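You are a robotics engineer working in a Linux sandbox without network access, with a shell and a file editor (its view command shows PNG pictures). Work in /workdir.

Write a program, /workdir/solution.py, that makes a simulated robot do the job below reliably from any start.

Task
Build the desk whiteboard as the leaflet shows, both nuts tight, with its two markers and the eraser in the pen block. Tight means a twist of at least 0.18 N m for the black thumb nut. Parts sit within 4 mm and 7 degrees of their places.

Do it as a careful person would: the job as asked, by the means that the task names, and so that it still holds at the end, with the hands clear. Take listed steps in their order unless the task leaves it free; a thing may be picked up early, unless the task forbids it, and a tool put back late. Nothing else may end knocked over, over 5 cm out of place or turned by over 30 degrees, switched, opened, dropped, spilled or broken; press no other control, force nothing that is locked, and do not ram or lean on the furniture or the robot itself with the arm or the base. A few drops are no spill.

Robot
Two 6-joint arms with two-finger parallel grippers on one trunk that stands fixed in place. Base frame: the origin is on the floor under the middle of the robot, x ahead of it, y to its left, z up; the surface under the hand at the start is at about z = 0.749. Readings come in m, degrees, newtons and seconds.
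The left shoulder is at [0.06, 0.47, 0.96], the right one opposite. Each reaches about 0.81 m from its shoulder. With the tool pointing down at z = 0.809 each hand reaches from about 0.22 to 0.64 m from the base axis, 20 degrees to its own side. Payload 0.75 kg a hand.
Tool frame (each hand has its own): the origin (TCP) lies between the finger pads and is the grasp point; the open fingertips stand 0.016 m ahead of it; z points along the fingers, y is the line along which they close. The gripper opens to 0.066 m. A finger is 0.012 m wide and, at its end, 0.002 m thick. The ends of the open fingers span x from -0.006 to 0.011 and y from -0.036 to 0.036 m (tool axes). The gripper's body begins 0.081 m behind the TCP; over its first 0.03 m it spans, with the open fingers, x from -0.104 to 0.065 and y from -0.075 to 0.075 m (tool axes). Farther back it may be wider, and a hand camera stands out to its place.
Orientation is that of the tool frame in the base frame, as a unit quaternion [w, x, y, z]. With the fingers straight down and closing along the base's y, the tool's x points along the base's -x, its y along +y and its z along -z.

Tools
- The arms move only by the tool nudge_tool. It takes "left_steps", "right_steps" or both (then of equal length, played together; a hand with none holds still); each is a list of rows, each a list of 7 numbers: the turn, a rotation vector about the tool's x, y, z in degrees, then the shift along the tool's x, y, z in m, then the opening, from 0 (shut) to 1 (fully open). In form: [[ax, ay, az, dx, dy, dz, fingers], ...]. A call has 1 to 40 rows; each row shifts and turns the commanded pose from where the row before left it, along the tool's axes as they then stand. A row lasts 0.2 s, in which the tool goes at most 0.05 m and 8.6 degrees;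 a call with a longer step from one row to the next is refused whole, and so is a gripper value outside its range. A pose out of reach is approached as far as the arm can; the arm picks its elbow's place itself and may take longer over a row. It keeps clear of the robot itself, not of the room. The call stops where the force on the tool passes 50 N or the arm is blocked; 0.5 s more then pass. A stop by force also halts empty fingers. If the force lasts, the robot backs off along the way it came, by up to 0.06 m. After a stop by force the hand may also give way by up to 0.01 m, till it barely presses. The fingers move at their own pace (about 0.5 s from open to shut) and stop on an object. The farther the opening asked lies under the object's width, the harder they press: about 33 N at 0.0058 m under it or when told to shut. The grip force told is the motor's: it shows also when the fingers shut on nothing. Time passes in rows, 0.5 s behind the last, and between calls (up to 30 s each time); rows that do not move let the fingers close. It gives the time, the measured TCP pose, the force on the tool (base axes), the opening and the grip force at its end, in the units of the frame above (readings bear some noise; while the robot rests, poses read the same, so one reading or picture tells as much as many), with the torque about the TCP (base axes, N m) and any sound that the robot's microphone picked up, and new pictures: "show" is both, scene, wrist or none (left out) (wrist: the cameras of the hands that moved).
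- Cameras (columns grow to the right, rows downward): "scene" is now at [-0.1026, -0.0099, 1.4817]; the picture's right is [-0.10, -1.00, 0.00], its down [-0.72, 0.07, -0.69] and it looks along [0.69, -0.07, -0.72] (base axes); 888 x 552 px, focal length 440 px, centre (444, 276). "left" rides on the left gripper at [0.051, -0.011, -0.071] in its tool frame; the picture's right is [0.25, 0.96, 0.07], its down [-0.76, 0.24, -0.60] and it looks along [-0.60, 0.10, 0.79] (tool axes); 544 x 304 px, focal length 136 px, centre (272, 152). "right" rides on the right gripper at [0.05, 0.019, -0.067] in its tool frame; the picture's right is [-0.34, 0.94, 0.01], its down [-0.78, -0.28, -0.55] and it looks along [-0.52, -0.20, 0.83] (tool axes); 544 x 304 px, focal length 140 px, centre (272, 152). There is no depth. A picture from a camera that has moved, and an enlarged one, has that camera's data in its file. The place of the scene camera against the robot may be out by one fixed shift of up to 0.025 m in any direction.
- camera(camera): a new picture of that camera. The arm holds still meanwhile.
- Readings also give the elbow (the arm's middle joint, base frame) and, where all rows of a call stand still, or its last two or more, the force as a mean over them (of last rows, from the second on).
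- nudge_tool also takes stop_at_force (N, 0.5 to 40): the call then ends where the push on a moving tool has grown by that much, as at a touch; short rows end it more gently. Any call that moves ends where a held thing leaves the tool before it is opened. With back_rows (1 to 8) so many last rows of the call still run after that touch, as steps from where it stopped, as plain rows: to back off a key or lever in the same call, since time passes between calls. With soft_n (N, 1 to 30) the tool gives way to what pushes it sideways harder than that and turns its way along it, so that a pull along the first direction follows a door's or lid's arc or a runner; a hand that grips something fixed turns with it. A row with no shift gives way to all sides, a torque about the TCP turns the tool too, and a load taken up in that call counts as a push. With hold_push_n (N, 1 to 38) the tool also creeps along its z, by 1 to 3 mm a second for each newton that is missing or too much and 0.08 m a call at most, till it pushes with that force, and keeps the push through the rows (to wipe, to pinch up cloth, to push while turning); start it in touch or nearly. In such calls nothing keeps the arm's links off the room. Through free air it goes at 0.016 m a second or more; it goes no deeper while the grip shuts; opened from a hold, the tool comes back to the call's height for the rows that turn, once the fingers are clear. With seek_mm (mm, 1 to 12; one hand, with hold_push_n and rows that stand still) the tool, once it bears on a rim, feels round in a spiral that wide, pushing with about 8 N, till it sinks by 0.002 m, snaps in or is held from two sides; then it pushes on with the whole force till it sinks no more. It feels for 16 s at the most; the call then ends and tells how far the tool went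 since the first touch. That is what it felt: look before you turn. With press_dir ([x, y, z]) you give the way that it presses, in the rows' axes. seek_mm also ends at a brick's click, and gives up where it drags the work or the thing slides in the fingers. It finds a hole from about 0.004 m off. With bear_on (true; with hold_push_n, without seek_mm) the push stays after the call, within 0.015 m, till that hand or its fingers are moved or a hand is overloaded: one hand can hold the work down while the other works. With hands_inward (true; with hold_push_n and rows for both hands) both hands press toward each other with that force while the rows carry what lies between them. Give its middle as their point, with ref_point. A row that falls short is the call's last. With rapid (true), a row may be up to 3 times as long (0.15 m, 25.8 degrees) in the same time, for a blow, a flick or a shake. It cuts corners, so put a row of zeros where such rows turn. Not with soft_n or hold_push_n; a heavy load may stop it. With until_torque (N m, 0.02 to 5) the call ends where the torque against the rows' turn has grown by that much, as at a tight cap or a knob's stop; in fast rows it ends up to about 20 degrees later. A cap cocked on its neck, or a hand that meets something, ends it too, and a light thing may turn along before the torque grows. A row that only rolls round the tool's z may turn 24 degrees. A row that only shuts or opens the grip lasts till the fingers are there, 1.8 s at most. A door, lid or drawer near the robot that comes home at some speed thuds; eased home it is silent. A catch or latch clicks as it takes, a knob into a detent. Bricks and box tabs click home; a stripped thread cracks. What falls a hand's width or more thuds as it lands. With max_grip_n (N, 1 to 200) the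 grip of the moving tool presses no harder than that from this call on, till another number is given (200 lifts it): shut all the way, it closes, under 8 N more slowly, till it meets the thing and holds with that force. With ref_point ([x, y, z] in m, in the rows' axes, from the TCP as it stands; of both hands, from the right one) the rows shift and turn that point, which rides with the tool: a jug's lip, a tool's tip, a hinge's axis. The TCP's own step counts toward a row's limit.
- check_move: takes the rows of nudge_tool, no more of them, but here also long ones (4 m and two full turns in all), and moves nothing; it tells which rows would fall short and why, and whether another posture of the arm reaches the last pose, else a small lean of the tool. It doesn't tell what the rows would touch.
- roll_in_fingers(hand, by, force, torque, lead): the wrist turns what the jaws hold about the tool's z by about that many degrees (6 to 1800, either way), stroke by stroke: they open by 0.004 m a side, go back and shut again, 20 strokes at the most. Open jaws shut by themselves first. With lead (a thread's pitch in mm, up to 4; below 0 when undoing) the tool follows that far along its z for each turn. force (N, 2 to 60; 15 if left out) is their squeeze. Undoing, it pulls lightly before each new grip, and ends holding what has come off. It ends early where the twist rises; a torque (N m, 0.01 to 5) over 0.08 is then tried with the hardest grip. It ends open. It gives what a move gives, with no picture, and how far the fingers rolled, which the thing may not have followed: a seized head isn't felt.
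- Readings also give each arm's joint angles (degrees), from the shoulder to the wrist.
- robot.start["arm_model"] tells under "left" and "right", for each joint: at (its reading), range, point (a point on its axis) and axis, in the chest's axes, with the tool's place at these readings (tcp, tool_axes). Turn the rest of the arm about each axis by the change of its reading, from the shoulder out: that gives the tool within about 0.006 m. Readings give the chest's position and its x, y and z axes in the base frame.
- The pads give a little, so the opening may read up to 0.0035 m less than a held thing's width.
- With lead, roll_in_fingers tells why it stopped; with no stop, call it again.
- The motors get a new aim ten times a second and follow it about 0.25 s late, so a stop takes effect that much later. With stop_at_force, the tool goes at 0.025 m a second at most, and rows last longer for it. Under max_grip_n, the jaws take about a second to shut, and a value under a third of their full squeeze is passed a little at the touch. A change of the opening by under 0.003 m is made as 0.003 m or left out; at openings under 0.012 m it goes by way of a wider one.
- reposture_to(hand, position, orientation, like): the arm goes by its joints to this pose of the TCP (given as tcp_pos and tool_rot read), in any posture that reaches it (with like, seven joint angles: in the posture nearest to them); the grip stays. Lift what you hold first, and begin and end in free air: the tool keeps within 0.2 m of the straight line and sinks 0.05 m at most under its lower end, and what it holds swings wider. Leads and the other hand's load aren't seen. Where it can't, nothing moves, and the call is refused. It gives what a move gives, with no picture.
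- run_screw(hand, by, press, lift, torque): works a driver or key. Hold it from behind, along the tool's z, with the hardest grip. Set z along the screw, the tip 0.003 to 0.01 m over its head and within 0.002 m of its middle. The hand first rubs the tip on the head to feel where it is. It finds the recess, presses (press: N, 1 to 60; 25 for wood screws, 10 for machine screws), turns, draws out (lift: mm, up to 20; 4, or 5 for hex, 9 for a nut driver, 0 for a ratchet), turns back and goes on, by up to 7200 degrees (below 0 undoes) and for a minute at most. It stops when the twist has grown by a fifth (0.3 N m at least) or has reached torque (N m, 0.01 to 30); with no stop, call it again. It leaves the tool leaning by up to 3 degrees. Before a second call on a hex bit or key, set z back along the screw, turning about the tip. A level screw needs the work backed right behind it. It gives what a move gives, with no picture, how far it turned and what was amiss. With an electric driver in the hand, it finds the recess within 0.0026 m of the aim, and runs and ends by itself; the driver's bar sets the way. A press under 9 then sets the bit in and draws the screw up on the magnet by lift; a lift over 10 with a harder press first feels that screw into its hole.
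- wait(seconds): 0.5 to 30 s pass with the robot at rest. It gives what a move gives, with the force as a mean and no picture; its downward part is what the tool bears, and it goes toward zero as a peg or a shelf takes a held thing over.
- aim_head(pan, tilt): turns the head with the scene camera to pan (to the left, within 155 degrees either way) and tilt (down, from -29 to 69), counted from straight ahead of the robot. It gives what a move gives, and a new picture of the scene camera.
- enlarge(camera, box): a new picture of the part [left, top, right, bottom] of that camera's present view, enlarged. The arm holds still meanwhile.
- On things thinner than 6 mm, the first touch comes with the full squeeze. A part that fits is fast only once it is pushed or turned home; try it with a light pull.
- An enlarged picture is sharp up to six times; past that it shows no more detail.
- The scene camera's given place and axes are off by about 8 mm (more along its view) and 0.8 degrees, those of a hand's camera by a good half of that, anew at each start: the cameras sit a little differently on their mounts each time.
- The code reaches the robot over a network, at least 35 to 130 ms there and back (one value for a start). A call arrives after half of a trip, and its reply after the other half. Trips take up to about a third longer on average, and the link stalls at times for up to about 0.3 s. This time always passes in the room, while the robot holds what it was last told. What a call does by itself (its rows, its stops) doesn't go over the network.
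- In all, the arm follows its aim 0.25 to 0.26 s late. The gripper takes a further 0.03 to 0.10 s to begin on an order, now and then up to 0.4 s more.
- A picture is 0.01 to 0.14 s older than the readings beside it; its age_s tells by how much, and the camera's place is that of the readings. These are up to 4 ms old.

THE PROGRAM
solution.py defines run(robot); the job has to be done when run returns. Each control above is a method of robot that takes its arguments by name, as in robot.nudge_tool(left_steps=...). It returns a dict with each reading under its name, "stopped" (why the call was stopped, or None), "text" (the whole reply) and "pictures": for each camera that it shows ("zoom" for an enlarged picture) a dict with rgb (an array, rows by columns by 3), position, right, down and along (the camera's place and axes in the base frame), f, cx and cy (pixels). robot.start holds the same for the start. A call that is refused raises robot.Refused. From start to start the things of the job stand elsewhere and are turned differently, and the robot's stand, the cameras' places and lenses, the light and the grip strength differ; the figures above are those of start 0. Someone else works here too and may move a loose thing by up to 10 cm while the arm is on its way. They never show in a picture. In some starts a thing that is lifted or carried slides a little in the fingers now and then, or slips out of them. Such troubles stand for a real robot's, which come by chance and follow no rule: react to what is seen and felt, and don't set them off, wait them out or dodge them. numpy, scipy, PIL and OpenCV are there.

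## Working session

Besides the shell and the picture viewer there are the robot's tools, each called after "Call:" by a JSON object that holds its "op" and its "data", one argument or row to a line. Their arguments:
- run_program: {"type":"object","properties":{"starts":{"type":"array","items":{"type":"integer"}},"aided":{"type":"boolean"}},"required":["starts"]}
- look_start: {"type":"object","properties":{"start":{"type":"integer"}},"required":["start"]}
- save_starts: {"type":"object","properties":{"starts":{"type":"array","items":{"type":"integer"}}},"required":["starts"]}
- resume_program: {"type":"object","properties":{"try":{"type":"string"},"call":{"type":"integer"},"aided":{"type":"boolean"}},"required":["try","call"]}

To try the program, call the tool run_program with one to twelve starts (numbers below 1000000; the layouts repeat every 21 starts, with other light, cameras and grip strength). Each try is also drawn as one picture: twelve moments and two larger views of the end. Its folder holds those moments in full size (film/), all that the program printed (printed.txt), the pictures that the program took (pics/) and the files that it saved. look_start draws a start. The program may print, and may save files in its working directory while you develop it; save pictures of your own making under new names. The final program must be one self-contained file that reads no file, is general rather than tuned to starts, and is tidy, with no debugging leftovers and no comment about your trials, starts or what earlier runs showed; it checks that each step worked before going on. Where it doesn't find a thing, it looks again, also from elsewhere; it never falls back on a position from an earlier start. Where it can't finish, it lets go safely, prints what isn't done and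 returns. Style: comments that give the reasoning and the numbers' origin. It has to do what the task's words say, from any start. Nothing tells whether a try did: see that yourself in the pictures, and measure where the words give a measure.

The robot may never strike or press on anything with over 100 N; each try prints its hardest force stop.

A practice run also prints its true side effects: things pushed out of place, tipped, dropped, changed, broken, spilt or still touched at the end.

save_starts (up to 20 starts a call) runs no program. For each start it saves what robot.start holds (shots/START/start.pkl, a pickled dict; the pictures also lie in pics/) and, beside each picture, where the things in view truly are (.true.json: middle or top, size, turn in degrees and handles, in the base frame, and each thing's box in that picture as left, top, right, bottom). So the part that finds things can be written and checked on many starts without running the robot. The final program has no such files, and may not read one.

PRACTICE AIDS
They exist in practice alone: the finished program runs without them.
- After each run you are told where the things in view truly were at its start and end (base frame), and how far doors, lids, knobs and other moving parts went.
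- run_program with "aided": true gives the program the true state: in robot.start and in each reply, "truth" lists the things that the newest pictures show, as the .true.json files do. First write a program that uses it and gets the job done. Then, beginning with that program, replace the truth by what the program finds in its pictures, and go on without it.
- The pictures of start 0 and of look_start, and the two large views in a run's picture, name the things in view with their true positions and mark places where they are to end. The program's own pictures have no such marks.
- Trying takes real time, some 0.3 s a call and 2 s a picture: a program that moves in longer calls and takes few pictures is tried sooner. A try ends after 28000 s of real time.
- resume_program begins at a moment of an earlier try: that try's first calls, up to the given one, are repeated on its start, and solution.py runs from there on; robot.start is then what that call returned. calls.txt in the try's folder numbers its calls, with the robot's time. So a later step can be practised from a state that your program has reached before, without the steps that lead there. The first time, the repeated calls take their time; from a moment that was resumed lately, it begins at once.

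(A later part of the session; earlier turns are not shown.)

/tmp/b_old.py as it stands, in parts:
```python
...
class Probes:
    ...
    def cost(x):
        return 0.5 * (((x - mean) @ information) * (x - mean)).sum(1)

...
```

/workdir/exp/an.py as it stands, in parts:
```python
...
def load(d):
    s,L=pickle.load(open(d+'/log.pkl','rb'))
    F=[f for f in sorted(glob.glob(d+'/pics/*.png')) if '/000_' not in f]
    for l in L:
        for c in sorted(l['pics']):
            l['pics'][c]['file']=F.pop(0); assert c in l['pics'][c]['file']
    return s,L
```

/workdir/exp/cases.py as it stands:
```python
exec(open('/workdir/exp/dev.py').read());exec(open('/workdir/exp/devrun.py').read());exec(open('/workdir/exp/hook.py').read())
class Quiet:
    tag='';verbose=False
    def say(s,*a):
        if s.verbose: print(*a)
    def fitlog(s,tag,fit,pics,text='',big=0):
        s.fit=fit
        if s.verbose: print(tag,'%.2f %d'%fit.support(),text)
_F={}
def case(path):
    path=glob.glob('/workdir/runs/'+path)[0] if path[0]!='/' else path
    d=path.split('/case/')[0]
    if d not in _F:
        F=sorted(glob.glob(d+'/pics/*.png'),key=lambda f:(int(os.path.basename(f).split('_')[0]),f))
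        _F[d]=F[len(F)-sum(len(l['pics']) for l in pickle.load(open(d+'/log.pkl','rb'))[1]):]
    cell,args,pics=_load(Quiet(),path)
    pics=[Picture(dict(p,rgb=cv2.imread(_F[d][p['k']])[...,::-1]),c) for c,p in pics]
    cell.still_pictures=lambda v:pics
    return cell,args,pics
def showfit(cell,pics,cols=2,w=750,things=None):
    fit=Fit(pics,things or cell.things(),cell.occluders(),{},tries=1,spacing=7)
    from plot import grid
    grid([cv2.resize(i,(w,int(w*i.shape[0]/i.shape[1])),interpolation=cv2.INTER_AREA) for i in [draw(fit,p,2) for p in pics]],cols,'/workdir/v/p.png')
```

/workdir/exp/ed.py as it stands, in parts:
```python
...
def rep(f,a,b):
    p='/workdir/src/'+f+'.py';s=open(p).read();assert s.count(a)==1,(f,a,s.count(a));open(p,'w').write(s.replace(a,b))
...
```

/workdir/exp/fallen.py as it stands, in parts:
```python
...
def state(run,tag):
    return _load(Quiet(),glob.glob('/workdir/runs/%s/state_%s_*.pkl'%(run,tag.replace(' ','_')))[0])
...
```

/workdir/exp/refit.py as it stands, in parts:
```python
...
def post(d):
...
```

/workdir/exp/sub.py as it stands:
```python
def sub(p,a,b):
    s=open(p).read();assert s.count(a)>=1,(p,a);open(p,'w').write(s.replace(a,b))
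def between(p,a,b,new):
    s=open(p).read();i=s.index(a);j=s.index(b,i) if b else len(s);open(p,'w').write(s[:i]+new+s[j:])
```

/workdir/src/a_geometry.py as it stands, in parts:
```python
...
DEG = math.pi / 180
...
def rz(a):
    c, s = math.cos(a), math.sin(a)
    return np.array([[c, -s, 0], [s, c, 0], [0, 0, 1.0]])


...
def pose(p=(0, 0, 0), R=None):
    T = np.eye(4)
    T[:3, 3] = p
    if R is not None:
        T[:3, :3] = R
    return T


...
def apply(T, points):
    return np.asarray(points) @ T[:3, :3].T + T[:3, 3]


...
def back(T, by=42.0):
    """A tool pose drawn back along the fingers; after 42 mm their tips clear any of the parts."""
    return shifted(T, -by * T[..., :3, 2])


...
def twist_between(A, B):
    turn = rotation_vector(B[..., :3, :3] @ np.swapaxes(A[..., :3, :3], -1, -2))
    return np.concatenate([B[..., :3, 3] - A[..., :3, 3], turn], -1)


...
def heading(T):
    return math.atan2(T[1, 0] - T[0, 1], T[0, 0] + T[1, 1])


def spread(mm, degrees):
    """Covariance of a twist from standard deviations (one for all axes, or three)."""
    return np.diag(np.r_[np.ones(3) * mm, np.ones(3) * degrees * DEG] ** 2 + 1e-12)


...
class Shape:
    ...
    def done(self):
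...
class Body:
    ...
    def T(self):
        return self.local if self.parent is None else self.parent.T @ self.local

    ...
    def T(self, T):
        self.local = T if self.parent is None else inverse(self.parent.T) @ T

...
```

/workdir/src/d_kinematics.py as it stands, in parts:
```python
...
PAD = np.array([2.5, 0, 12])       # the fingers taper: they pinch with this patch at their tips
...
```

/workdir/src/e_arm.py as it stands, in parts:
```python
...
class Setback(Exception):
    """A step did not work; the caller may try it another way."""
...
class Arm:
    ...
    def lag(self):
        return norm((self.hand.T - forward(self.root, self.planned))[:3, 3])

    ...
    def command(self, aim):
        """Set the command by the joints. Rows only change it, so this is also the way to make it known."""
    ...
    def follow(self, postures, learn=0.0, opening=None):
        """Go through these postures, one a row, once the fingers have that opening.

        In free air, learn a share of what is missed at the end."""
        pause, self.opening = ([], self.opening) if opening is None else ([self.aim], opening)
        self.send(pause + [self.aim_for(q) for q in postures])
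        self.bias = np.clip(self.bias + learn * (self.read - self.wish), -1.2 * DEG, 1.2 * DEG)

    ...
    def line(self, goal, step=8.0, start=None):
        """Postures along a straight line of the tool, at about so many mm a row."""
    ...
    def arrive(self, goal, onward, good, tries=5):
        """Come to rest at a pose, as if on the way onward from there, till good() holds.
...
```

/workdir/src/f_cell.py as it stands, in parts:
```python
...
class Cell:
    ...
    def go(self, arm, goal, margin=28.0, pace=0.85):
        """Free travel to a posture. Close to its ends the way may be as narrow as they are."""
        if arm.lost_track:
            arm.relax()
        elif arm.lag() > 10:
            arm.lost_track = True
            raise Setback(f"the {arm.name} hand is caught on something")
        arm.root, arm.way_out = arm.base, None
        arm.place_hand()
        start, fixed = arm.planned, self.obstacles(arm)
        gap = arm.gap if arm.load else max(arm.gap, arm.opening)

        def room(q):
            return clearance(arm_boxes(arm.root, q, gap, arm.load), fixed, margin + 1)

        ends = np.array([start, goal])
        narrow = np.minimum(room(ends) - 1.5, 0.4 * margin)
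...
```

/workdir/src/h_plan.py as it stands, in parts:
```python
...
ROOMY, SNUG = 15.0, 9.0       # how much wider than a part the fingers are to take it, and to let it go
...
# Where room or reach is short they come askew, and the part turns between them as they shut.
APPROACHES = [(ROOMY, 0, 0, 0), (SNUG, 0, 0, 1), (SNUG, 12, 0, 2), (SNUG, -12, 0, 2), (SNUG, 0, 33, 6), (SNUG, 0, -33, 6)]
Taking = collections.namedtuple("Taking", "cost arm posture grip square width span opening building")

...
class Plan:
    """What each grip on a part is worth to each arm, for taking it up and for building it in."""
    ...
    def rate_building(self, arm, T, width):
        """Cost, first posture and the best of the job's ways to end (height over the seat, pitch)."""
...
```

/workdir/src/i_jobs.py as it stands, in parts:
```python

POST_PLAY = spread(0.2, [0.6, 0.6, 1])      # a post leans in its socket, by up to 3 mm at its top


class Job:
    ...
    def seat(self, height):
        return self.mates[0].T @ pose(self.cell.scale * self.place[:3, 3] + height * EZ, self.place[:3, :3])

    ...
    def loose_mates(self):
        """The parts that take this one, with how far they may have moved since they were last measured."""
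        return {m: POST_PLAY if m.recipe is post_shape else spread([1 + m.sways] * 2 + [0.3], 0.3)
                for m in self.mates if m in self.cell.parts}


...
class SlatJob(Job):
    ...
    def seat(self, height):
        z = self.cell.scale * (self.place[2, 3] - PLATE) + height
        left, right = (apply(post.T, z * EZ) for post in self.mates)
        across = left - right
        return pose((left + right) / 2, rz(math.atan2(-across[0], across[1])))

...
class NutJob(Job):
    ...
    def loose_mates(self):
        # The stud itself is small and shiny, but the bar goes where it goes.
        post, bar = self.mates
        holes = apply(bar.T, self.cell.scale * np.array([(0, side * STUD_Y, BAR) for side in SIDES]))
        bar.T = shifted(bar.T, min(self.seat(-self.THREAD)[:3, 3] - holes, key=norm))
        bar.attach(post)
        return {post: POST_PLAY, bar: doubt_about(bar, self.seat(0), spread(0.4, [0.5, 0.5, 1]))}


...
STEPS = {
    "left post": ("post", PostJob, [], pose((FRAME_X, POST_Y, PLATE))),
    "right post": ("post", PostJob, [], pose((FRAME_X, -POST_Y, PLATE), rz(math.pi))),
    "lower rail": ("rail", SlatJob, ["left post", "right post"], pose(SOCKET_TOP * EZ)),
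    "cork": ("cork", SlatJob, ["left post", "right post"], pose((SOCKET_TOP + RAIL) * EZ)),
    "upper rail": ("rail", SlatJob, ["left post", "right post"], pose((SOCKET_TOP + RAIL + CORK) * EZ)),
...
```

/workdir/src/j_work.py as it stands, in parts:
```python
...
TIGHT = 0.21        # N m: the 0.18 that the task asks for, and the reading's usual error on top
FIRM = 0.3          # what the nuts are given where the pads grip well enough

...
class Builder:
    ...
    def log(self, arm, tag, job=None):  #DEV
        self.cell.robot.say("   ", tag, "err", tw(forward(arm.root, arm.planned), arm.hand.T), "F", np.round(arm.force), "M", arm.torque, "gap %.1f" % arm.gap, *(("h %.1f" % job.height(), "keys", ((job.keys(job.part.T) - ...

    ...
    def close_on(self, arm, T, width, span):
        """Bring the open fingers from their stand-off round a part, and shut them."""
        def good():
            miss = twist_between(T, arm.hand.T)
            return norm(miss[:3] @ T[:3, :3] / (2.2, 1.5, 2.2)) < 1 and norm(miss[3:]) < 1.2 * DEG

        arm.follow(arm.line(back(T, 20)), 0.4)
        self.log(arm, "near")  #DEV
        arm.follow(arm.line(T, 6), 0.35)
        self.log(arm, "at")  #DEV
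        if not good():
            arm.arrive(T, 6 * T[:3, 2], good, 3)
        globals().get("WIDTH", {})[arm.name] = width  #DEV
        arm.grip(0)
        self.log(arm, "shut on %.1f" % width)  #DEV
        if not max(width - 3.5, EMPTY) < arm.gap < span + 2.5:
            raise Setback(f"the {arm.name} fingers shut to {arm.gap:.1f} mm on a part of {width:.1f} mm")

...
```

```bash
cd /workdir && cat > /tmp/t.py <<'E'
__name__='x'
exec(open('/workdir/exp/fallen.py').read())
b=state('035_start91','bar');cell=b.cell
def mk(name):
    kind,Kind,mates,place=STEPS[name];mates=[b.done[m].part for m in mates] or [cell.foot]
    part=[p for p in cell.parts if p.name==kind and p.parent is cell.board][0]
    return Plan(cell,Kind(cell,part,mates,place))
for fix in (0,1):
  if fix:
    for n,j in b.done.items(): j.part.T=j.seat(0)
  plan=mk('sign');g=plan.grips
  print(plan.job.seat(0)[:3,3],np.rint(cell.arms[0].zero/DEG),np.rint(cell.arms[1].zero/DEG))
  for arm in cell.arms:
    c,q,e=plan.rate_building(arm,g.T,g.width)
    for t,k in zip(*np.nonzero(c+plan.cost<np.inf)): print(arm.name,t,'%.1f %.1f'%(c[t,k],plan.cost[k]),g.deep[k],apply(g.T[t,k],PAD),g.T[t,k][:3,2],np.rint(q[t,k]/DEG))
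E
python3 /tmp/t.py | head -60
```

```text
[604.51  26.05 952.61] [-1.  0. -0.  2. -2.  1.] [-1. -0. -0.  3. -0. -1.]
left 0 10.9 1.3 True [ 0.   32.4  23.82] [-0.   -0.87 -0.5 ] [ -23.   56.   26.  -55.   72. -111.]
left 0 9.0 4.3 False [ 0.   35.   25.32] [-0.   -0.87 -0.5 ] [ -23.   55.   27.  -55.   72. -111.]
left 0 3.3 4.3 False [ 0.  35.3 24.6] [-0.   -0.97 -0.26] [-21.  51.  45. -76.  65. -90.]
[604.96  26.19 953.09] [-1.  0. -0.  2. -2.  1.] [-1. -0. -0.  3. -0. -1.]
left 0 10.9 1.3 True [ 0.   32.4  23.82] [-0.   -0.87 -0.5 ] [ -23.   56.   26.  -55.   72. -111.]
left 0 9.0 4.3 False [ 0.   35.   25.32] [-0.   -0.87 -0.5 ] [ -23.   55.   27.  -55.   71. -111.]
left 0 3.4 4.3 False [ 0.  35.3 24.6] [-0.   -0.97 -0.26] [-21.  51.  45. -76.  65. -90.]
```

```bash
cd /workdir && python3 - <<'E'
import glob,json,collections,re
D=collections.defaultdict(list)
for d in glob.glob('shots/*'):
    n=int(d.split('/')[1])
    for f in glob.glob(d+'/**/*scene*.true.json',recursive=True)[:1]:
        T=json.load(open(f));T=T if isinstance(T,list) else T.get('things',T)
        for t in T:
            if 'foot' in t['name']: D[n%21].append((n,round(t['centre'][0]*1e3),round(t['centre'][1]*1e3),round(t['centre'][2]*1e3),round(t['yaw']+90),round(t['size'][0]/.3,3)))
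for k in sorted(D): print(k,sorted(D[k]))
E
```

```text
0 [(0, 453, -91, 779, 6, 0.99), (21, 453, -91, 779, 6, 0.99), (210, 453, -91, 779, 6, 0.99), (231, 453, -91, 779, 6, 0.99)]
1 [(1, 564, -15, 771, -1, 0.94), (22, 564, -15, 771, -1, 0.94), (211, 564, -15, 771, -1, 0.94), (232, 564, -15, 771, -1, 0.94)]
2 [(2, 500, -40, 776, 1, 0.957), (212, 500, -40, 776, 1, 0.957), (233, 500, -40, 776, 1, 0.957)]
3 [(3, 494, 30, 778, -2, 0.993), (213, 494, 30, 778, -2, 0.993), (234, 494, 30, 778, -2, 0.993)]
4 [(4, 463, 110, 776, 6, 0.927), (88, 463, 110, 776, 6, 0.927), (214, 463, 110, 776, 6, 0.927), (235, 463, 110, 776, 6, 0.927)]
5 [(5, 531, -9, 772, -4, 0.99), (215, 531, -9, 772, -4, 0.99), (236, 531, -9, 772, -4, 0.99)]
6 [(6, 524, 100, 771, 5, 0.987), (216, 524, 100, 771, 5, 0.987), (237, 524, 100, 771, 5, 0.987)]
7 [(7, 567, 27, 769, 4, 0.953), (217, 567, 27, 769, 4, 0.953), (238, 567, 26, 769, 4, 0.953)]
8 [(8, 437, -164, 778, -6, 1.0), (218, 437, -164, 778, -6, 1.0), (239, 437, -164, 778, -6, 1.0)]
9 [(9, 489, -60, 773, 5, 0.99), (219, 489, -60, 773, 5, 0.99), (240, 489, -60, 773, 5, 0.99)]
10 [(10, 496, 4, 781, -6, 0.947), (220, 496, 4, 781, -6, 0.947), (241, 496, 4, 781, -6, 0.947)]
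11 [(11, 514, -25, 773, 4, 0.987), (200, 514, -25, 773, 4, 0.987), (221, 514, -25, 773, 4, 0.987)]
12 [(12, 459, -57, 784, 6, 0.947), (201, 459, -57, 784, 6, 0.947), (222, 459, -57, 784, 6, 0.947)]
13 [(34, 535, -46, 787, 7, 0.99), (202, 535, -46, 787, 7, 0.99)]
14 [(14, 554, -69, 774, 4, 0.953), (203, 554, -69, 774, 4, 0.953), (224, 554, -69, 774, 4, 0.953)]
15 [(15, 535, 65, 772, 5, 0.953), (204, 535, 65, 772, 5, 0.953), (225, 535, 65, 772, 5, 0.953)]
16 [(16, 490, 102, 778, 6, 0.947), (205, 490, 102, 778, 6, 0.947), (226, 490, 102, 778, 6, 0.947)]
17 [(17, 537, -86, 771, 0, 0.943), (206, 537, -86, 771, 0, 0.943), (227, 537, -86, 771, 0, 0.943)]
18 [(18, 485, -13, 771, 6, 0.97), (207, 485, -13, 771, 6, 0.97), (228, 485, -13, 771, 6, 0.97)]
19 [(19, 564, -113, 782, -6, 0.98), (208, 564, -113, 782, -6, 0.98), (229, 564, -113, 782, -6, 0.98)]
```

```bash
cd /workdir && sed -n '276,322p' src/j_work.py | cut -c1-200; for x in 96:978 122:1144 86:891; do s=${x%:*}; n=${x#*:}; echo == $s; grep -B9 "^\[$n .*SETBACK" runs/035_start$s/out.txt | sed 's/ w[0-9]* c[0-9]*//' | cut -c1-190 | grep -v '^Setback\|SETBACK'; done
```

```text
        The grip is a slip clutch, good for 0.01 to 0.02 N m per newton; it is raised till the twist is enough."""
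        def stroke(steps, opening):
            way = job.seat(height) @ swing[:steps + 1]
            arm.squeeze, arm.way_out = squeeze, None
            arm.follow(gently(arm.posture(way)), opening=opening)
            torque, arm.squeeze, arm.way_out = arm.torque[2], FULL, back(way[-1])
            self.log(arm, "turns %d sq %.0f h %.1f twist %.3f" % (steps, squeeze, height, torque - idle.get(steps, torque)))  #DEV
            if arm.gap < 22 * cell.scale or arm.lag() > 14:
                raise Setback("the fingers are off the nut")
            arm.follow(gently(arm.posture(way[::-1])), 0.2, wide)
            arm.way_out = back(way[0])
            return torque

        cell, nut, wide = self.cell, job.part, 26 * self.cell.scale + ROOMY
        measured, nut.T = nut.T, job.seat(-job.THREAD)
        arm, swing, q = best_swing(cell, nut, wide)
        cell.robot.say("  swing", arm.name, 8 * len(swing) - 8, "lean %.0f" % (math.acos(min(1, -swing[0][2, 2])) / DEG), np.rint(q / DEG))  #DEV
        nut.T, arm.opening = measured, wide
        cell.go(arm, q)
        idle, twists, squeeze, height, turns = {}, [0.0], 17.0, 0.0, 0.0
            if n % 6 == 0:
                cell.robot.tag = "nut"  #DEV
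                views = [(arm.camera, None)] + [(camera, around(nut.middle, 35)) for camera in (arm.camera, cell.eye)]
                if cell.survey({nut: spread([0.3, 0.3, 2], 0.5), **job.loose_mates()}, views).support(nut)[0] < 0.38:
                    raise Setback("the nut is not where it was")
                height = job.height()
                arm.follow(arm.line(job.seat(height) @ swing[0]), 0.4)
            # Slipping fingers work the nut out sideways, so once it is down the strokes are short.
            down = twists[-1] > 0.1 or turns > job.THREAD / PITCH + 3
            steps = min(4, len(swing) - 1) if down else len(swing) - 1
            if steps not in idle:
                idle[steps] = stroke(steps, wide)       # open fingers show how much of the torque is the joints' friction
            if down and twists[-1] < FIRM:
                squeeze *= 1.25
            twists.append(stroke(steps, 0.0) - idle[steps])
            turn = steps * SWING_STEP / 360
            turns, height = turns + turn, max(height - PITCH * turn, -job.THREAD)
            nut.T = job.seat(height)
            # The gripper gives out at about 33 N, so past 60 there have been three strokes with all its force.
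            if min(twists[-2:]) > FIRM or squeeze > 60:
                break
        arm.follow(arm.line(arm.way_out))
        cell.park(arm)
        if sorted(twists[-4:])[-2] < TIGHT or not self.sits(job, -job.THREAD):
            raise Setback("the nut does not come tight")
== 96
[956 t1284]     turns 8 sq 52 h -3.8 twist 0.090 err [ 0.3  -1.81  0.57 -0.15  0.06  0.25] F [-16.  13.   0.] M [-0.25 -0.14  0.1 ] gap 23.4
[958 t1290]     turns 8 sq 52 h -4.0 twist 0.080 err [-0.07 -0.68 -0.12 -0.23  0.05  0.12] F [-15.  12.   1.] M [-0.17 -0.33  0.09] gap 23.4
[963 t1294]     crept
[967 t1296]   fit survey nut sup 0.78 593 nut 0.78 83 post 0.92 90 bar 0.85 230 trim[ 0.33  0.36 -0.15 -0.01  0.08  0.03]
[969 t1300]     turns 8 sq 52 h -4.1 twist 0.090 err [-0.15 -1.57  0.28 -0.14  0.15  0.45] F [-17.  14.  -0.] M [-0.06 -0.17  0.1 ] gap 23.4
[971 t1307]     turns 8 sq 52 h -4.3 twist 0.020 err [ 0.01 -0.96 -0.59  0.01  0.1   0.31] F [-8.  5.  1.] M [0.18 0.01 0.03] gap 23.4
[973 t1313]     turns 8 sq 52 h -4.5 twist 0.140 err [ 0.11 -1.35  0.57 -0.1   0.09  0.1 ] F [-16.  14.   0.] M [-0.18 -0.25  0.15] gap 23.0
[975 t1318]     turns 4 sq 65 h -4.7 twist 0.020 err [ 0.47  0.27 -0.13 -0.14  0.03  0.24] F [ 8. -8. -2.] M [-0.05 -0.32  0.03] gap 22.9
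== 122
[1124 t1695]     turns 8 sq 33 h -2.3 twist 0.090 err [ 0.35 -1.25  0.37  0.13 -0.07  0.43] F [-19. -12.  -6.] M [ 0.2  -0.17  0.1 ] gap 23.0
[1129 t1699]   fit survey nut sup 0.75 618 nut 0.58 74 post 0.80 85 bar 0.86 215 trim[-0.07 -0.73 -0.58  0.08  0.16 -0.23]
[1131 t1704]     turns 8 sq 33 h -2.4 twist 0.110 err [ 0.73 -0.93  2.35  0.08 -0.19  0.54] F [-20. -12.   0.] M [ 0.14 -0.21  0.12] gap 22.8
[1133 t1709]     turns 4 sq 42 h -2.6 twist -0.010 err [-0.28  0.35 -0.24 -0.21  0.14  0.47] F [25. 13.  4.] M [-0.05  0.35  0.04] gap 22.8
[1135 t1714]     turns 8 sq 42 h -2.7 twist 0.120 err [-0.17 -0.12 -0.44  0.06  0.06  0.19] F [-20. -13.  -7.] M [ 0.26 -0.24  0.13] gap 22.8
[1137 t1720]     turns 4 sq 52 h -2.8 twist -0.010 err [ 0.01 -0.    0.02 -0.29  0.05  0.46] F [25. 13.  5.] M [-0.12  0.28  0.04] gap 23.0
[1139 t1725]     turns 8 sq 52 h -2.9 twist 0.110 err [-0.07 -0.3   0.29 -0.01  0.1   0.26] F [-20. -13.  -2.] M [ 0.2  -0.13  0.12] gap 23.0
[1141 t1730]     turns 4 sq 65 h -3.1 twist -0.010 err [ 0.06 -0.52 -0.56 -0.01  0.11  0.44] F [25. 13.  4.] M [-0.15  0.31  0.04] gap 23.3
== 86
[874 t1283]     turns 9 sq 17 h -2.2 twist 0.040 err [ 0.83 -3.18  3.91 -0.06  0.    0.89] F [-19.  11.  -1.] M [-0.07 -0.28  0.17] gap 23.6
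[876 t1294]     turns 9 sq 17 h -2.4 twist 0.040 err [ 0.86 -3.57  3.71  0.04  0.13  1.02] F [-21.  12.  -1.] M [-0.02 -0.16  0.17] gap 23.9
[878 t1304]     turns 9 sq 17 h -2.6 twist 0.010 err [ 0.37 -4.79  3.9  -0.23  0.15  1.14] F [-20.  11.  -0.] M [-0.09 -0.16  0.14] gap 23.8
[880 t1315]     turns 9 sq 17 h -2.8 twist 0.000 err [ 0.87 -5.57  5.9  -0.47  0.02  1.13] F [-18.  10.   1.] M [-0.13 -0.08  0.13] gap 23.6
[882 t1326]     turns 9 sq 17 h -3.0 twist 0.010 err [ 2.51 -4.83  6.57 -0.04  0.06  0.88] F [-21.  13.  -2.] M [-0.06 -0.23  0.14] gap 23.9
[887 t1333]   fit survey nut sup 0.81 353 nut 0.82 69 post 0.88 66 bar 0.84 215 trim[ 0.14  0.45 -0.03 -0.05  0.07  0.1 ]
[889 t1339]     turns 9 sq 17 h -3.3 twist 0.050 err [ 3.17 -3.68  7.56 -0.39 -0.01  1.12] F [-21.  13.  -1.] M [-0.04 -0.26  0.18] gap 23.0
[891 t1351]     turns 9 sq 17 h -3.5 twist 0.050 err [ 4.84 -3.48  9.08 -0.31 -0.41  1.17] F [-20.  12.  -6.] M [-0.05 -0.32  0.18] gap 0.0
```

```bash
cd /workdir && grep -B12 -A6 "^\[1367 .*SETBACK" runs/035_start111/out.txt | sed 's/ w[0-9]* c[0-9]*//' | cut -c1-190 | grep -v '^Setback'; cat src/e_arm.py | grep -v '#DEV$' | sed -n '1,243p' | cut -c1-200
```

```text
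[1355 t2243]     at err [ 8.32 -6.34  8.83  0.52 -0.93 -0.7 ] F [ -5. -11.   2.] M [-0.35  0.36  0.21] gap 65.9
[1356 t2245]     arrive [ 7.58 -6.35  6.48  0.03 -0.76 -0.69] bias [-0.99  0.14 -1.13  0.03  0.48 -0.57]
[1357 t2247]     arrive [ 9.09 -5.71  5.52  0.15 -0.91 -0.78] bias [-1.2   0.11 -1.2  -0.1   0.55 -0.7 ]
[1358 t2249]     arrive [-7.18  6.88 -4.41  0.01  0.67  0.79] bias [-0.87  0.27 -1.16  0.04  0.47 -0.63]
[1359 t2250]     shut on 59.2 err [-6.7   6.39 -4.77 -0.13  0.77  0.51] F [-8. -9. -1.] M [ 0.25 -0.21 -0.03] gap 58.2
[1362 t2254]     open err [-0.08  0.23  0.14 -0.18  0.04 -0.03] F [ 0. -2.  4.] M [-0.14 -0.02 -0.03] gap 39.4
[1367 t2262]     usual 0.75 185 rare 0.76 185 merit 94.1 94.6 [ 0.13  0.02 -0.17 -0.05  0.03 -0.04]
[1367 t2262]   fit survey held sup 0.73 599 eraser 0.75 185 trim[ 0.44 -0.76 -0.17  0.08  0.03 -0.04]
[1367 t2262]     slid [ 0.72  0.16 -0.78  0.22 -0.26  0.21] least 0.57
[1367 t2262]   build right inf end [0. 0.] [0. 0. 0. 0. 0. 0.]
[1367 t2262]   hand over [-12.     2.5   15.77] z [ 1. -0. -0.] y [-0. -0. -1.] [[48.0, 20.0, 99.0, -31.0, -41.0, -17.0], [-37.0, 4.0, 84.0, -38.0, 52.0, 18.0]]
[1367 t2262] SETBACK the right hand is caught on something go:1388 < hand_over:2428 < bring:2655 < build_in:2780 < step:2799 < <lambda>:2908 < persist:2871
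[1379 t2276]     foot [ 0.03  0.04 -0.01] [ 0.37  0.07 -0.08] 0.79
[1379 t2276]   build right inf end [0. 0.] [0. 0. 0. 0. 0. 0.]
[1379 t2276]   hand over [-0.    0.69  9.45] z [-0.   -0.26  0.97] y [-1.  0.  0.] [[39.0, 16.0, 74.0, 50.0, 44.0, 57.0], [-47.0, 14.0, 110.0, 11.0, -49.0, -47.0]]
[1383 t2286]     usual 0.80 176 rare 0.80 176 merit 107.1 107.1 [ 0.1   0.06 -0.13  0.01  0.04 -0.01]
[1383 t2286]   fit survey held sup 0.75 517 eraser 0.80 176 trim[ 0.63 -0.46 -0.59  0.07  0.07 -0.08]
[1383 t2286]     slid [ 0.2   0.04 -0.23  0.16 -0.65 -0.09] least 0.72


OPEN = 66.0
FULL, WEAK = 200, 4      # limits of the grip (N): none, and one that lets a part pivot between the fingers
# A joint sags under the arm's weight, and its friction, which grows with that load, holds it behind
# its command. Degrees per N m, degrees, degrees per N m: fitted to commands against readings, they
# tell where the hand comes to rest to about a millimetre.
SAG = np.array([0, 0.14, 0.108, 0.48, 0.33, 4]) * DEG
STICK = np.array([0.12, 0.06, 0.33, 0.13, 0.18, 0.19]) * DEG
RUB = np.array([0, 0.091, 0.02, 0.1, 0, 0]) * DEG


def burden(q):
    """The torque of the arm's weight on each joint (N m), from a lumped mass on each long link and the hand."""
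    _, fore, rolled, _, tool = links(np.eye(4), q)
    J, torque = joint_twists(np.eye(4), q), np.zeros(6)
    for kg, point, joints in ((0.8, 0.7 * fore[:3, 3], 2), (0.75, 0.35 * fore[:3, 3] + 0.65 * rolled[:3, 3], 3),
                              (0.9, apply(tool, (-8, 0, -105)), 6)):
        x, y, _ = point - tool[:3, 3]
        torque[:joints] -= 9.81e-3 * kg * (J[2] + J[3] * y - J[4] * x)[:joints]
    return torque


class Setback(Exception):
    """A step did not work; the caller may try it another way."""


class Stopped(Setback):
    """An arm's move has been cut short."""


class Arm:
    """One arm: its command, its readings and where its hand truly is."""

    def __init__(self, robot, name):
        self.robot, self.name = robot, name
        self.side = 1 if name == "left" else -1
        self.nominal = pose((60, 470 * self.side, 960))
        self.base = self.root = self.nominal      # calibrated shoulder; the same, trimmed for the place at hand
        self.zero = np.zeros(6)                   # true joint angles less the read ones
        self.aim = self.from_readings(robot.start["arm_model"][name]["at"])
        self.wish, self.drive, self.bias = self.aim, np.zeros(6), np.zeros(6)
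        self.opening, self.squeeze, self.load, self.lost_track = OPEN, FULL, None, True
        self.way_out = None                       # a pose in free air, a straight line away from the work at hand
        self.hand, self.doubt = Body(name + " hand"), spread(10, 4)
        self.note(robot.start)
        data = robot.start["pictures"][name]
        self.mount = inverse(forward(self.nominal, self.aim)) @ camera_pose(data)
        self.camera = Camera(name, data, self.mount, self.hand)

    @property
    def q(self):
        return self.read + self.zero

    @property
    def planned(self):
        return self.wish + self.zero

    @property
    def flip(self):
        return 1 if self.planned[4] > 0 else -1

    def from_readings(self, angles):
        return np.array(angles)[[0, 1, 3, 4, 5, 6]] * np.array([-self.side, 1, 1, -self.side, 1, -self.side]) * DEG

    def to_readings(self, q):
        angles = q / DEG * np.array([-self.side, 1, 1, -self.side, 1, -self.side])
        return np.insert(angles, 2, 0).tolist()

    def note(self, reply):
        # Joints read to 0.1 degrees (1 mm at the hand), the tool's place to 0.1 mm: use both.
        q = self.from_readings(reply[self.name + "_joint angles"])
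        w, x, y, z = reply[self.name + "_tool_rot"]
        told = pose(1000 * np.array(reply[self.name + "_tcp_pos"]), Rotation.from_quat([x, y, z, w]).as_matrix())
        J, weight = joint_twists(self.nominal, q), 1 / np.r_[[0.1] * 3, [0.06 * DEG] * 3] ** 2
        miss = twist_between(forward(self.nominal, q), told)
        self.read = q + np.linalg.solve((J.T * weight) @ J + np.eye(6) / (0.04 * DEG) ** 2, J.T @ (weight * miss))
        self.gap = 1000 * reply[self.name + "_finger_gap"]
        self.force = np.array(reply[self.name + "_ft_force"])
        self.torque = np.array(reply[self.name + "_ft_torque"])
        self.place_hand()

    def place_hand(self):
        self.hand.T = forward(self.root, self.q)

    def trim(self):
        """Take over a hand pose that pictures have corrected, for the moves close by."""
        self.root = self.hand.T @ inverse(forward(self.root, self.q)) @ self.root
        self.doubt = spread(0.6, 0.15)

    def play(self):
        """Covariance of the hand from the waist: its zero error fades as the elbow straightens from 35 degrees."""
        fade = np.clip((40 - self.q[2] / DEG) / 20, 0, 1)
        swing = joint_twists(self.root, self.q)[:, 0] * (0.05 * DEG + 0.7 * fade * abs(self.zero[0]))
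        return np.outer(swing, swing)

    def lag(self):
        return norm((self.hand.T - forward(self.root, self.planned))[:3, 3])

    def posture(self, T):
        return backward(self.root, T, self.flip)

    def send(self, aims):
        """One row of nudge_tool for each aim, or more where a step is too long for one."""
        steps, last = [], self.aim
        for aim in aims:
            step = twist_between(forward(self.nominal, last), forward(self.nominal, aim))
            n = 1 + int(max(norm(step[:3]) / 49, norm(step[3:]) / (8.4 * DEG)))
            steps += [last + (aim - last) * (k + 1) / n for k in range(n)]
            last = aim
        for first in range(0, len(steps), 40):
            path = forward(self.nominal, np.array([self.aim] + steps[first:first + 40]))
            rows = [np.r_[rotation_vector(S[:3, :3]) / DEG, S[:3, 3] / 1000, self.opening / OPEN].tolist()
                    for S in inverse(path[:-1]) @ path[1:]]
            reply = self.robot.nudge_tool(**{self.name + "_steps": rows}, max_grip_n=self.squeeze)
            self.aim = steps[first:first + 40][-1]
            if self.squeeze == WEAK and "left the tool" in (reply["stopped"] or ""):
                # Weak fingers are slow and lose touch with a pivoting part at times, which does no harm.
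                self.command(self.aim)
            else:
                self.heed(reply)

    def command(self, aim):
        """Set the command by the joints. Rows only change it, so this is also the way to make it known."""
        T = forward(self.nominal, aim)
        x, y, z, w = Rotation.from_matrix(T[:3, :3]).as_quat().tolist()
        self.lost_track = True      # in case the move is refused
        self.heed(self.robot.reposture_to(hand=self.name, position=(T[:3, 3] / 1000).tolist(),
                                          orientation=[w, x, y, z], like=self.to_readings(aim)))
        self.aim, self.lost_track = aim, False

    def command_any(self, postures):
        """Go to the first of these postures that the robot finds a way to."""
        for q in postures:
            try:
                self.command(self.aim_for(q))
                return q
            except self.robot.Refused:
                continue
        raise Setback(f"the {self.name} wrist does not turn over")

    def heed(self, reply):
        self.note(reply)
        if reply["stopped"]:
            self.aim = self.wish = self.read
            self.lost_track = True
            if self.way_out is None:
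                self.way_out = up(back(self.hand.T, 30), 30)
            raise Stopped(f"the {self.name} arm was stopped: {reply['stopped']}")

    def relax(self):
        """Command the posture that the arm has, so that it presses on nothing."""
        self.bias, self.drive, self.wish = np.zeros(6), np.zeros(6), self.read
        self.command(self.aim_for(self.q))

    def aim_for(self, q):
        """The command that brings the joints to q next, against friction and sag."""
        wish = q - self.zero
        self.drive = np.clip(self.drive + (wish - self.wish) / (0.1 * DEG), -1, 1)
        self.wish = wish
        load = burden(wish)
        return wish + (STICK + RUB * np.abs(load)) * self.drive - SAG * load - self.bias

    def follow(self, postures, learn=0.0, opening=None):
        """Go through these postures, one a row, once the fingers have that opening.

        In free air, learn a share of what is missed at the end."""
        pause, self.opening = ([], self.opening) if opening is None else ([self.aim], opening)
        self.send(pause + [self.aim_for(q) for q in postures])
        self.bias = np.clip(self.bias + learn * (self.read - self.wish), -1.2 * DEG, 1.2 * DEG)

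    def leg(self, a, b, pace):
        """Postures along a straight leg in joint space; pace 1 is a row's limit."""
        t = np.linspace(0, 1, 41)
        T = forward(self.root, a + t[:, None] * (b - a))
        step = twist_between(T[:-1], T[1:])
        rows = np.maximum(np.linalg.norm(step[:, :3], axis=1) / 47, np.linalg.norm(step[:, 3:], axis=1) / (8 * DEG))
        rows = np.r_[0, np.cumsum(np.maximum(rows, np.abs(b - a).max() / 40 / (14 * DEG)))]
        return [a + s * (b - a) for s in np.interp(eased(rows[-1] / pace) * rows[-1], rows, t)]

    def line(self, goal, step=8.0, start=None):
        """Postures along a straight line of the tool, at about so many mm a row."""
        start = forward(self.root, self.planned) if start is None else start
        way = twist_between(start, goal)
        rows = max(norm(way[:3]) + 200 * norm(way[3:]), effort(self.posture(goal) - self.posture(start)) / 2) / step
        postures = [self.posture(twisted(start, s * way)) for s in eased(rows)]
        if np.abs(np.diff([self.posture(start)] + postures, axis=0)).max() > 25 * DEG:
            raise Setback(f"the {self.name} arm can't follow a straight line here")
        return postures

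    def arrive(self, goal, onward, good, tries=5):
        """Come to rest at a pose, as if on the way onward from there, till good() holds.

        A short correction only makes the joints stick and jump. So each of them is drawn back a
        little and brought in the same way again, which repeats to about 0.6 mm."""
        q = self.posture(goal)
        run = q - self.posture(shifted(goal, -onward))
        run = np.copysign(np.maximum(np.abs(run), 0.22 * DEG), run)
        for n in range(tries):
            self.follow([q - k * run for k in (0.7, 1, 1, 0.55, 0.2, 0)], 0.35)
            if good():
                return True
        return False

    def travel(self, corners, pace):
        # Rows leave the posture to the arm, which may choose another one where the wrist passes
        # straight (the two rolls then share an axis). That stretch is made by the joints.
        rows = []
        for a, b in zip(corners, corners[1:]):
            if a[4] * b[4] < 0:
                before, *beyond = (a + np.clip((k * np.sign(b[4]) * DEG - a[4]) / (b[4] - a[4]), 0, 1) * (b - a)
                                   for k in (-12, 12, 18, 9, 25))
                self.follow(rows + self.leg(a, before, pace))
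                rows, a = [], self.command_any(beyond)
            rows += self.leg(a, b, pace)
        self.follow(rows, 0.3)

    def grip(self, opening):
        self.opening, self.squeeze = float(np.clip(opening, 0, OPEN)), FULL
        self.send([self.aim] * 2)


def effort(step):
    """How far the busiest joint alone would move the fingers in this step.

    The joints trail their commands by different times. So where they work against each other, the
    fingers stray from their way by up to a quarter of a row's effort."""
    return (np.abs(step) * LEVER * (1, 1, 1, 1, 1, 0.7)).max(-1)


def gently(postures):
    """The way through these postures, from the first one, in rows with an effort of 15 mm."""
    rows = np.r_[0, np.cumsum(effort(np.diff(postures, axis=0)))] / 15
    return np.column_stack([np.interp(eased(rows[-1]) * rows[-1], rows, joint) for joint in postures.T])


def eased(rows):
    """Shares of a way for about that many rows at full speed, with a soft start and end."""
    n = int(math.ceil(rows + 1.2))
    speed = np.minimum(1, np.minimum(np.arange(n) + 1, n - np.arange(n)) / 2.5)
    return np.cumsum(speed) / speed.sum()
```

```bash
cd /workdir && grep "^\[13[45][0-9] " runs/035_start111/out.txt | sed 's/ w[0-9]* c[0-9]*//' | grep -v 'usual\|slid' | cut -c1-190 | head -14; cat exp/calls.py | cut -c1-250; python3 exp/calls.py 035_start111 1348 1367 | cut -c1-220;  grep 'swing\|turns' runs/035_start86/out.txt | sed 's/ w[0-9]* c[0-9]*//; s/ F .*//' | head -16
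```

```text
[1342 t2226]   fit survey held sup 0.71 498 eraser 0.81 197 trim[ 0.24  1.04 -0.42  0.23 -0.05  0.23]
[1342 t2226]   build left inf end [0. 0.] [0. 0. 0. 0. 0. 0.]
[1342 t2226]   hand over [ 6.72 -0.   31.94] z [-0.71  0.   -0.71] y [ 0. -1. -0.] [[-50.0, 11.0, 111.0, 25.0, -49.0, -71.0], [50.0, 5.0, 73.0, 17.0, 59.0, 95.0]]
[1348 t2234]   fit survey held sup 0.79 255 eraser 0.82 209 trim[ 0.2   1.43 -1.11  0.3  -0.   -0.47]
[1349 t2238]     pre err [ 3.74 -0.6  -0.03  0.05  0.04 -0.07] F [-7. -9. -5.] M [-0.3   0.07  0.07] gap 65.9
[1353 t2239]   fit survey over sup 0.77 568 eraser 0.81 301 trim[ 0.17  1.37 -0.98  0.28 -0.09 -0.61] trim[ 1.03 -0.99 -0.22  0.12  0.15  0.02]
[1354 t2241]     near err [ 3.58  1.    2.43  0.16 -0.33  0.12] F [-5. -6. -3.] M [-0.21  0.24  0.14] gap 65.9
[1355 t2243]     at err [ 8.32 -6.34  8.83  0.52 -0.93 -0.7 ] F [ -5. -11.   2.] M [-0.35  0.36  0.21] gap 65.9
[1356 t2245]     arrive [ 7.58 -6.35  6.48  0.03 -0.76 -0.69] bias [-0.99  0.14 -1.13  0.03  0.48 -0.57]
[1357 t2247]     arrive [ 9.09 -5.71  5.52  0.15 -0.91 -0.78] bias [-1.2   0.11 -1.2  -0.1   0.55 -0.7 ]
[1358 t2249]     arrive [-7.18  6.88 -4.41  0.01  0.67  0.79] bias [-0.87  0.27 -1.16  0.04  0.47 -0.63]
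[1359 t2250]     shut on 59.2 err [-6.7   6.39 -4.77 -0.13  0.77  0.51] F [-8. -9. -1.] M [ 0.25 -0.21 -0.03] gap 58.2
# python3 exp/calls.py RUN_startN FROM TO
import pickle,sys,numpy as np
np.set_printoptions(precision=1,suppress=True,linewidth=200)
s,L=pickle.load(open('/workdir/runs/%s/log.pkl'%sys.argv[1],'rb'))
for l in L:
    r,a=l['r'],l['args']
    if int(sys.argv[2])<=l['n']<=int(sys.argv[3]) and l['name'] in('nudge_tool','reposture_to'):
        h=a.get('hand') or [k for k in a if 'steps' in k][0][:-6]
        print(l['n'],l['name'][:5],h[0],len(a.get(h+'_steps',[])),np.delete(r[h+'_joint angles'],2),np.array(r[h+'_tcp_pos'])*1e3,np.rint(r[h+'_ft_force']),r[h+'_ft_torque'],'%.1f'%(r[h+'_finger_gap']*1e3),r[h+'_grip_force'])
1349 nudge r 15 [49.5  5.1 73.7 16.8 57.7 97.2] [ 358.7  -45.7 1174.1] [-7. -9. -5.] [-0.3, 0.07, 0.07] 65.9 0.1
1354 nudge r 5 [50.8  7.8 72.6 15.5 55.4 98. ] [ 363.2  -28.4 1161.5] [-5. -6. -3.] [-0.21, 0.24, 0.14] 65.9 0.0
1355 nudge r 5 [50.6  9.4 72.2 15.1 53.5 98.1] [ 373.4  -22.5 1154. ] [ -5. -11.   2.] [-0.35, 0.36, 0.21] 65.9 0.1
1356 nudge r 6 [50.7  9.5 72.2 14.8 53.8 98.3] [ 372.6  -22.5 1151.6] [ -6. -14.   1.] [-0.31, 0.31, 0.22] 65.9 0.0
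1357 nudge r 6 [50.7  9.7 72.3 14.8 53.4 98.2] [ 374.2  -21.9 1150.7] [ -4. -11.   4.] [-0.58, 0.2, 0.25] 65.9 0.2
1358 nudge r 6 [52.6 10.2 73.1 15.6 53.  98.8] [ 358.    -9.2 1140.7] [-6. -8. -5.] [-0.01, 0.03, 0.02] 65.9 0.0
1359 nudge r 2 [52.6 10.3 73.1 15.3 53.1 99.2] [ 358.5   -9.7 1140.4] [-8. -9. -1.] [0.25, -0.21, -0.03] 58.2 31.8
1361 nudge l 3 [ 51.5  11.4 111.3 -29.4 -50.4  72.4] [ 343.6   -7.  1124. ] [ 0. -1.  3.] [-0.15, -0.04, -0.09] 24.6 32.4
1362 nudge l 2 [ 51.5  11.4 111.3 -29.4 -50.4  72.6] [ 343.5   -6.9 1123.9] [ 0. -2.  4.] [-0.14, -0.02, -0.03] 39.4 0.1
1363 nudge l 6 [ 49.    6.6 120.6 -30.7 -55.2  72.2] [ 330.7   31.4 1113.2] [  7. -10.  -3.] [0.22, 0.17, 0.19] 39.4 0.1
1364 nudge l 23 [ -10.7  -19.7   99.8 -153.5  -75.7   72.3] [ 399.2  446.4 1151.5] [ 2.  0. -6.] [-0.05, -0.19, 0.04] 39.4 0.1
[812 t1055]   swing left 72 lean 30 [-47.  33.  52.  21.  72. -45.]
[819 t1069]     turns 9 sq 17 h 1.9 twist 0.000 err [ 0.1  -1.   -0.07  0.25  0.05  0.09]
[821 t1079]     turns 9 sq 17 h 1.9 twist 0.030 err [ 0.83 -0.2  -0.    0.26 -0.15 -0.1 ]
[823 t1088]     turns 9 sq 17 h 1.7 twist 0.010 err [-0.19 -0.9  -0.66  0.27 -0.13  0.19]
[825 t1099]     turns 9 sq 17 h 1.5 twist 0.030 err [ 0.26  0.17 -0.97  0.26 -0.01  0.01]
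[827 t1109]     turns 9 sq 17 h 1.3 twist 0.050 err [ 0.49 -0.15 -0.41  0.31  0.04  0.07]
[829 t1119]     turns 9 sq 17 h 1.1 twist -0.090 err [-0.49 -0.34 -0.12  0.07 -0.25  0.39]
[831 t1129]     turns 9 sq 17 h 0.9 twist 0.030 err [0.67 0.32 0.93 0.08 0.04 0.22]
[838 t1143]     turns 9 sq 17 h 0.6 twist -0.010 err [-0.85 -0.26 -0.56  0.44  0.07  0.06]
[840 t1153]     turns 9 sq 17 h 0.4 twist 0.060 err [ 0.61  0.54  0.57  0.3  -0.37  0.37]
[842 t1163]     turns 9 sq 17 h 0.2 twist 0.030 err [ 0.16  0.52 -0.34  0.23 -0.04  0.55]
[844 t1173]     turns 9 sq 17 h -0.0 twist 0.010 err [0.61 0.14 0.37 0.33 0.04 0.45]
[846 t1183]     turns 9 sq 17 h -0.2 twist 0.010 err [-0.06  0.66  0.44  0.16 -0.05  0.42]
[848 t1194]     turns 9 sq 17 h -0.4 twist 0.030 err [-0.32  0.55 -0.23  0.35 -0.25  0.54]
[855 t1207]     turns 9 sq 17 h -0.7 twist -0.010 err [ 0.41  0.06 -0.68  0.27  0.22  0.44]
[857 t1217]     turns 9 sq 17 h -0.9 twist 0.040 err [ 0.45 -0.34  1.    0.11 -0.09  0.41]
```

```bash
cd /workdir && grep 'swing\|turns' runs/035_start86/out.txt | sed 's/ w[0-9]* c[0-9]*//; s/ F .*//' | sed -n '17,22p'; sed -n '874,875p' runs/035_start86/calls.txt | cut -c1-400; python3 - <<'E'
import glob,re,numpy as np
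np.set_printoptions(precision=1,suppress=True,linewidth=200)
for f in sorted(glob.glob('/workdir/runs/03[2-5]*/out.txt')):
    for blk in open(f).read().split(' swing ')[1:]:
        E=[np.array(m.split(),float) for m in re.findall(r'turns \d+ sq.*?err \[(.*?)\]',blk)]
        if len(E)>20: E=np.array(E);print(f[14:26],blk.split('\n')[0],len(E),E[-10:-6].mean(0)-E[1:5].mean(0))
E
```

```text
[859 t1228]     turns 9 sq 17 h -1.1 twist 0.030 err [ 0.24 -0.21  1.54 -0.03 -0.2   0.67]
[861 t1238]     turns 9 sq 17 h -1.3 twist 0.050 err [-0.3  -0.74 -0.06  0.12  0.13  0.59]
[863 t1248]     turns 9 sq 17 h -1.5 twist 0.010 err [ 0.74 -1.68  1.22 -0.06  0.12  0.77]
[865 t1259]     turns 9 sq 17 h -1.7 twist 0.070 err [ 1.21 -1.92  2.71 -0.16  0.    0.69]
[872 t1272]     turns 9 sq 17 h -2.0 twist -0.010 err [ 1.08 -2.25  1.89  0.06  0.09  0.62]
[874 t1283]     turns 9 sq 17 h -2.2 twist 0.040 err [ 0.83 -3.18  3.91 -0.06  0.    0.89]
874 1283.0 s nudge_tool
875 1288.5 s nudge_tool
032_start103 left 24 lean 45 [-44.  42.  43.  16.  52. -22.] 26 [-1.2 -1.7  1.6  0.1 -0.1 -0.1]
032_start103 left 72 lean 90 [-56.  47.  68. -71. -56.  59.] 23 [-0.   0.7 -0.3 -0.2  0.1  0.3]
032_start103 right 80 lean 15 [ 19.  42.  31.  11.  96. -41.] 28 [ 0.5  0.7 -0.2 -0.1 -0.1 -0. ]
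032_start87/ left 80 lean 15 [-39.  40.  33.  11.  96. -43.] 34 [-1.1 -3.7  5.3 -0.8 -0.4  0.5]
032_start87/ right 80 lean 30 [ 30.  33.  51.  23.  77. -52.] 38 [-0.7  0.2  1.6  0.   0.1 -0.3]
033_start93/ left 80 lean 30 [-51.  32.  54.  23.  74. -50.] 32 [ 1.1 -0.8 -0.3 -0.1  0.2  0.4]
033_start93/ right 112 lean 15 [ 26.  38.  38.  14.  97. -61.] 23 [ 0.5 -0.6  0.4 -0.1 -0.   0.2]
033_start98/ left 56 lean 45 [-48.  34.  59.  32.  53. -49.] 39 [-0.1  2.4  0.4  0.2  0.   0.2]
034_start102 left 80 lean 15 [-43.  38.  39.  10.  91. -41.] 32 [ 0.5  1.6 -2.9  0.2 -0.2 -0.5]
034_start102 right 64 lean 15 [ 32.  40.  36.   8.  92. -33.] 39 [ 0.3  1.  -1.3 -0.   0.2  0.2]
035_start111 right 48 lean 45 [ 34.  37.  53.  26.  54. -39.] 46 [-1.5 -1.   0.4  0.4  0.  -0.1]
035_start118 left 64 lean 30 [-46.  36.  45.  18.  75. -38.] 33 [ 0.5 -0.4 -0.2  0.1  0.1  0.4]
035_start118 right 72 lean 30 [ 23.  33.  49.  21.  77. -46.] 29 [-1.2  0.2 -0.2  0.1  0.   0.2]
035_start122 left 56 lean 45 [-49.  34.  59.  32.  51. -47.] 39 [ 0.1 -0.6  0.4  0.1  0.  -0.1]
035_start122 right 64 lean 15 [ 24.  40.  37.   9.  90. -34.] 23 [ 0.7  0.2  0.3 -0.2 -0.2  0.4]
035_start86/ left 72 lean 30 [-47.  33.  52.  21.  72. -45.] 27 [ 0.6 -2.   2.9 -0.3  0.1  0.7]
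035_start86/ right 72 lean 15 [ 29.  41.  34.  10.  94. -39.] 41 [-0.2 -0.1  0.8 -0.   0.2  0.2]
035_start95/ left 72 lean 30 [-46.  33.  53.  21.  73. -46.] 35 [ 0.7 -0.6 -0.3 -0.1  0.2 -0. ]
035_start95/ right 80 lean 30 [ 24.  31.  55.  23.  74. -52.] 30 [-0.7 -0.2  0.8  0.2  0.2 -0.1]
035_start96/ left 64 lean 15 [-48.  41.  34.   9.  94. -36.] 42 [ 0.2 -1.1  1.2  0.  -0.1  0.2]
035_start96/ right 128 lean 15 [ 28.  35.  44.  15.  97. -75.] 28 [ 0.1  0.7  1.7 -0.1  0.1  0.5]
```

```bash
cd /workdir; cat > /tmp/p.py <<'E'
exec(open('/workdir/exp/ed.py').read())
rep('e_arm','''        self.way_out = None                       # a pose''','''        self.nudges = 0                           # calls since the command was last set by the joints
        self.way_out = None                       # a pose''')
rep('e_arm','''            self.aim = steps[first:first + 40][-1]
''','''            self.aim, self.nudges = steps[first:first + 40][-1], self.nudges + 1
''')
rep('e_arm','''        self.aim, self.lost_track = aim, False
''','''        self.aim, self.lost_track, self.nudges = aim, False, 0

    def refresh(self):
        """The command strays from the sum of its rows by some hundredths of a degree a call: set it anew at times."""
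        if self.nudges > 10:
            self.command(self.aim)
''')
rep('f_cell','''        arm.root, arm.way_out = arm.base, None
''','''        arm.refresh()
        arm.root, arm.way_out = arm.base, None
''')
rep('j_work','''            if n % 6 == 0:
''','''            if n % 6 == 0:
                arm.refresh()
''')
rep('j_work','''            if down and twists[-1] < FIRM:
                squeeze *= 1.25
''','''            squeeze = squeeze * (1.25 if twists[-1] < FIRM else 1) if down else LIGHT
''')
rep('j_work','''{}, [0.0], 17.0, 0.0, 0.0''','''{}, [0.0], LIGHT, 0.0, 0.0''')
rep('j_work','''FIRM = 0.3 ''','''LIGHT = 17.0        # N: the grip that runs a nut down; it slips before the twist could do harm
FIRM = 0.3 ''')
rep('j_work','''        arm.follow(arm.line(back(T, 20)), 0.4)
        self.log(arm, "near")  #DEV
''','''        def passes():
            return abs(twist_between(T, arm.hand.T)[:3] @ T[:3, 1]) < max((arm.opening - span) / 2 - 3, 1)

        arm.follow(arm.line(back(T, 20)), 0.4)
        self.log(arm, "near")  #DEV
        if not passes():
            arm.arrive(back(T, 20), 6 * T[:3, 2], passes, 3)
''')
rep('j_work','''        if not good():
            arm.arrive(T, 6 * T[:3, 2], good, 3)
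''','''        if arm.lag() > 9:
            raise Setback(f"the {arm.name} fingers have met something")
        if not good():
            arm.arrive(T, 6 * T[:3, 2], good, 3)
''')
rep('i_jobs','''        """The parts that take this one, with how far they may have moved since they were last measured."""
        return {m: POST_PLAY if m.recipe is post_shape else spread([1 + m.sways] * 2 + [0.3], 0.3)
                for m in self.mates if m in self.cell.parts}
''','''        """The parts that take this one, with how far they may be off their places."""
        return {m: upright(m) if m.recipe is post_shape else spread([1 + m.sways] * 2 + [0.3], 0.3)
                for m in self.mates if m in self.cell.parts}
''')
rep('i_jobs','''POST_PLAY = spread(0.2, [0.6, 0.6, 1])      # a post leans in its socket, by up to 3 mm at its top
''','''def upright(post):
    """Stand a post upright, as it does by itself in its socket; gives the doubt of that, 2 mm at its top."""
    post.local = pose(post.local[:3, 3], rz(heading(post.local)))
    return spread(0.2, [0.6, 0.6, 1])
''')
rep('i_jobs','''return {post: POST_PLAY, bar:''','''return {post: upright(post), bar:''')
rep('h_plan','''APPROACHES = [(ROOMY, 0, 0, 0), (SNUG, 0, 0, 1), (SNUG, 12, 0, 2), (SNUG, -12, 0, 2), (SNUG, 0, 33, 6), (SNUG, 0, -33, 6)]
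''','''APPROACHES = [(ROOMY, 0, 0, 0), (SNUG, 0, 0, 1), (SNUG, 12, 0, 2), (SNUG, -12, 0, 2), (SNUG, 24, 0, 5), (SNUG, -24, 0, 5),
              (SNUG, 0, 33, 6), (SNUG, 0, -33, 6)]
''')
E
python3 /tmp/p.py; grep -n 'POST_PLAY' src/*.py; cat exp/ed.py
```

```text
exec(open('/workdir/exp/sub.py').read())
import re
def rep(f,a,b):
    p='/workdir/src/'+f+'.py';s=open(p).read();assert s.count(a)==1,(f,a,s.count(a));open(p,'w').write(s.replace(a,b))
def btw(f,a,z,b):
    p='/workdir/src/'+f+'.py';s=open(p).read();assert s.count(a)==1,(f,a,s.count(a));i=s.index(a);j=s.index(z,i+1);open(p,'w').write(s[:i]+b+s[j:])
```

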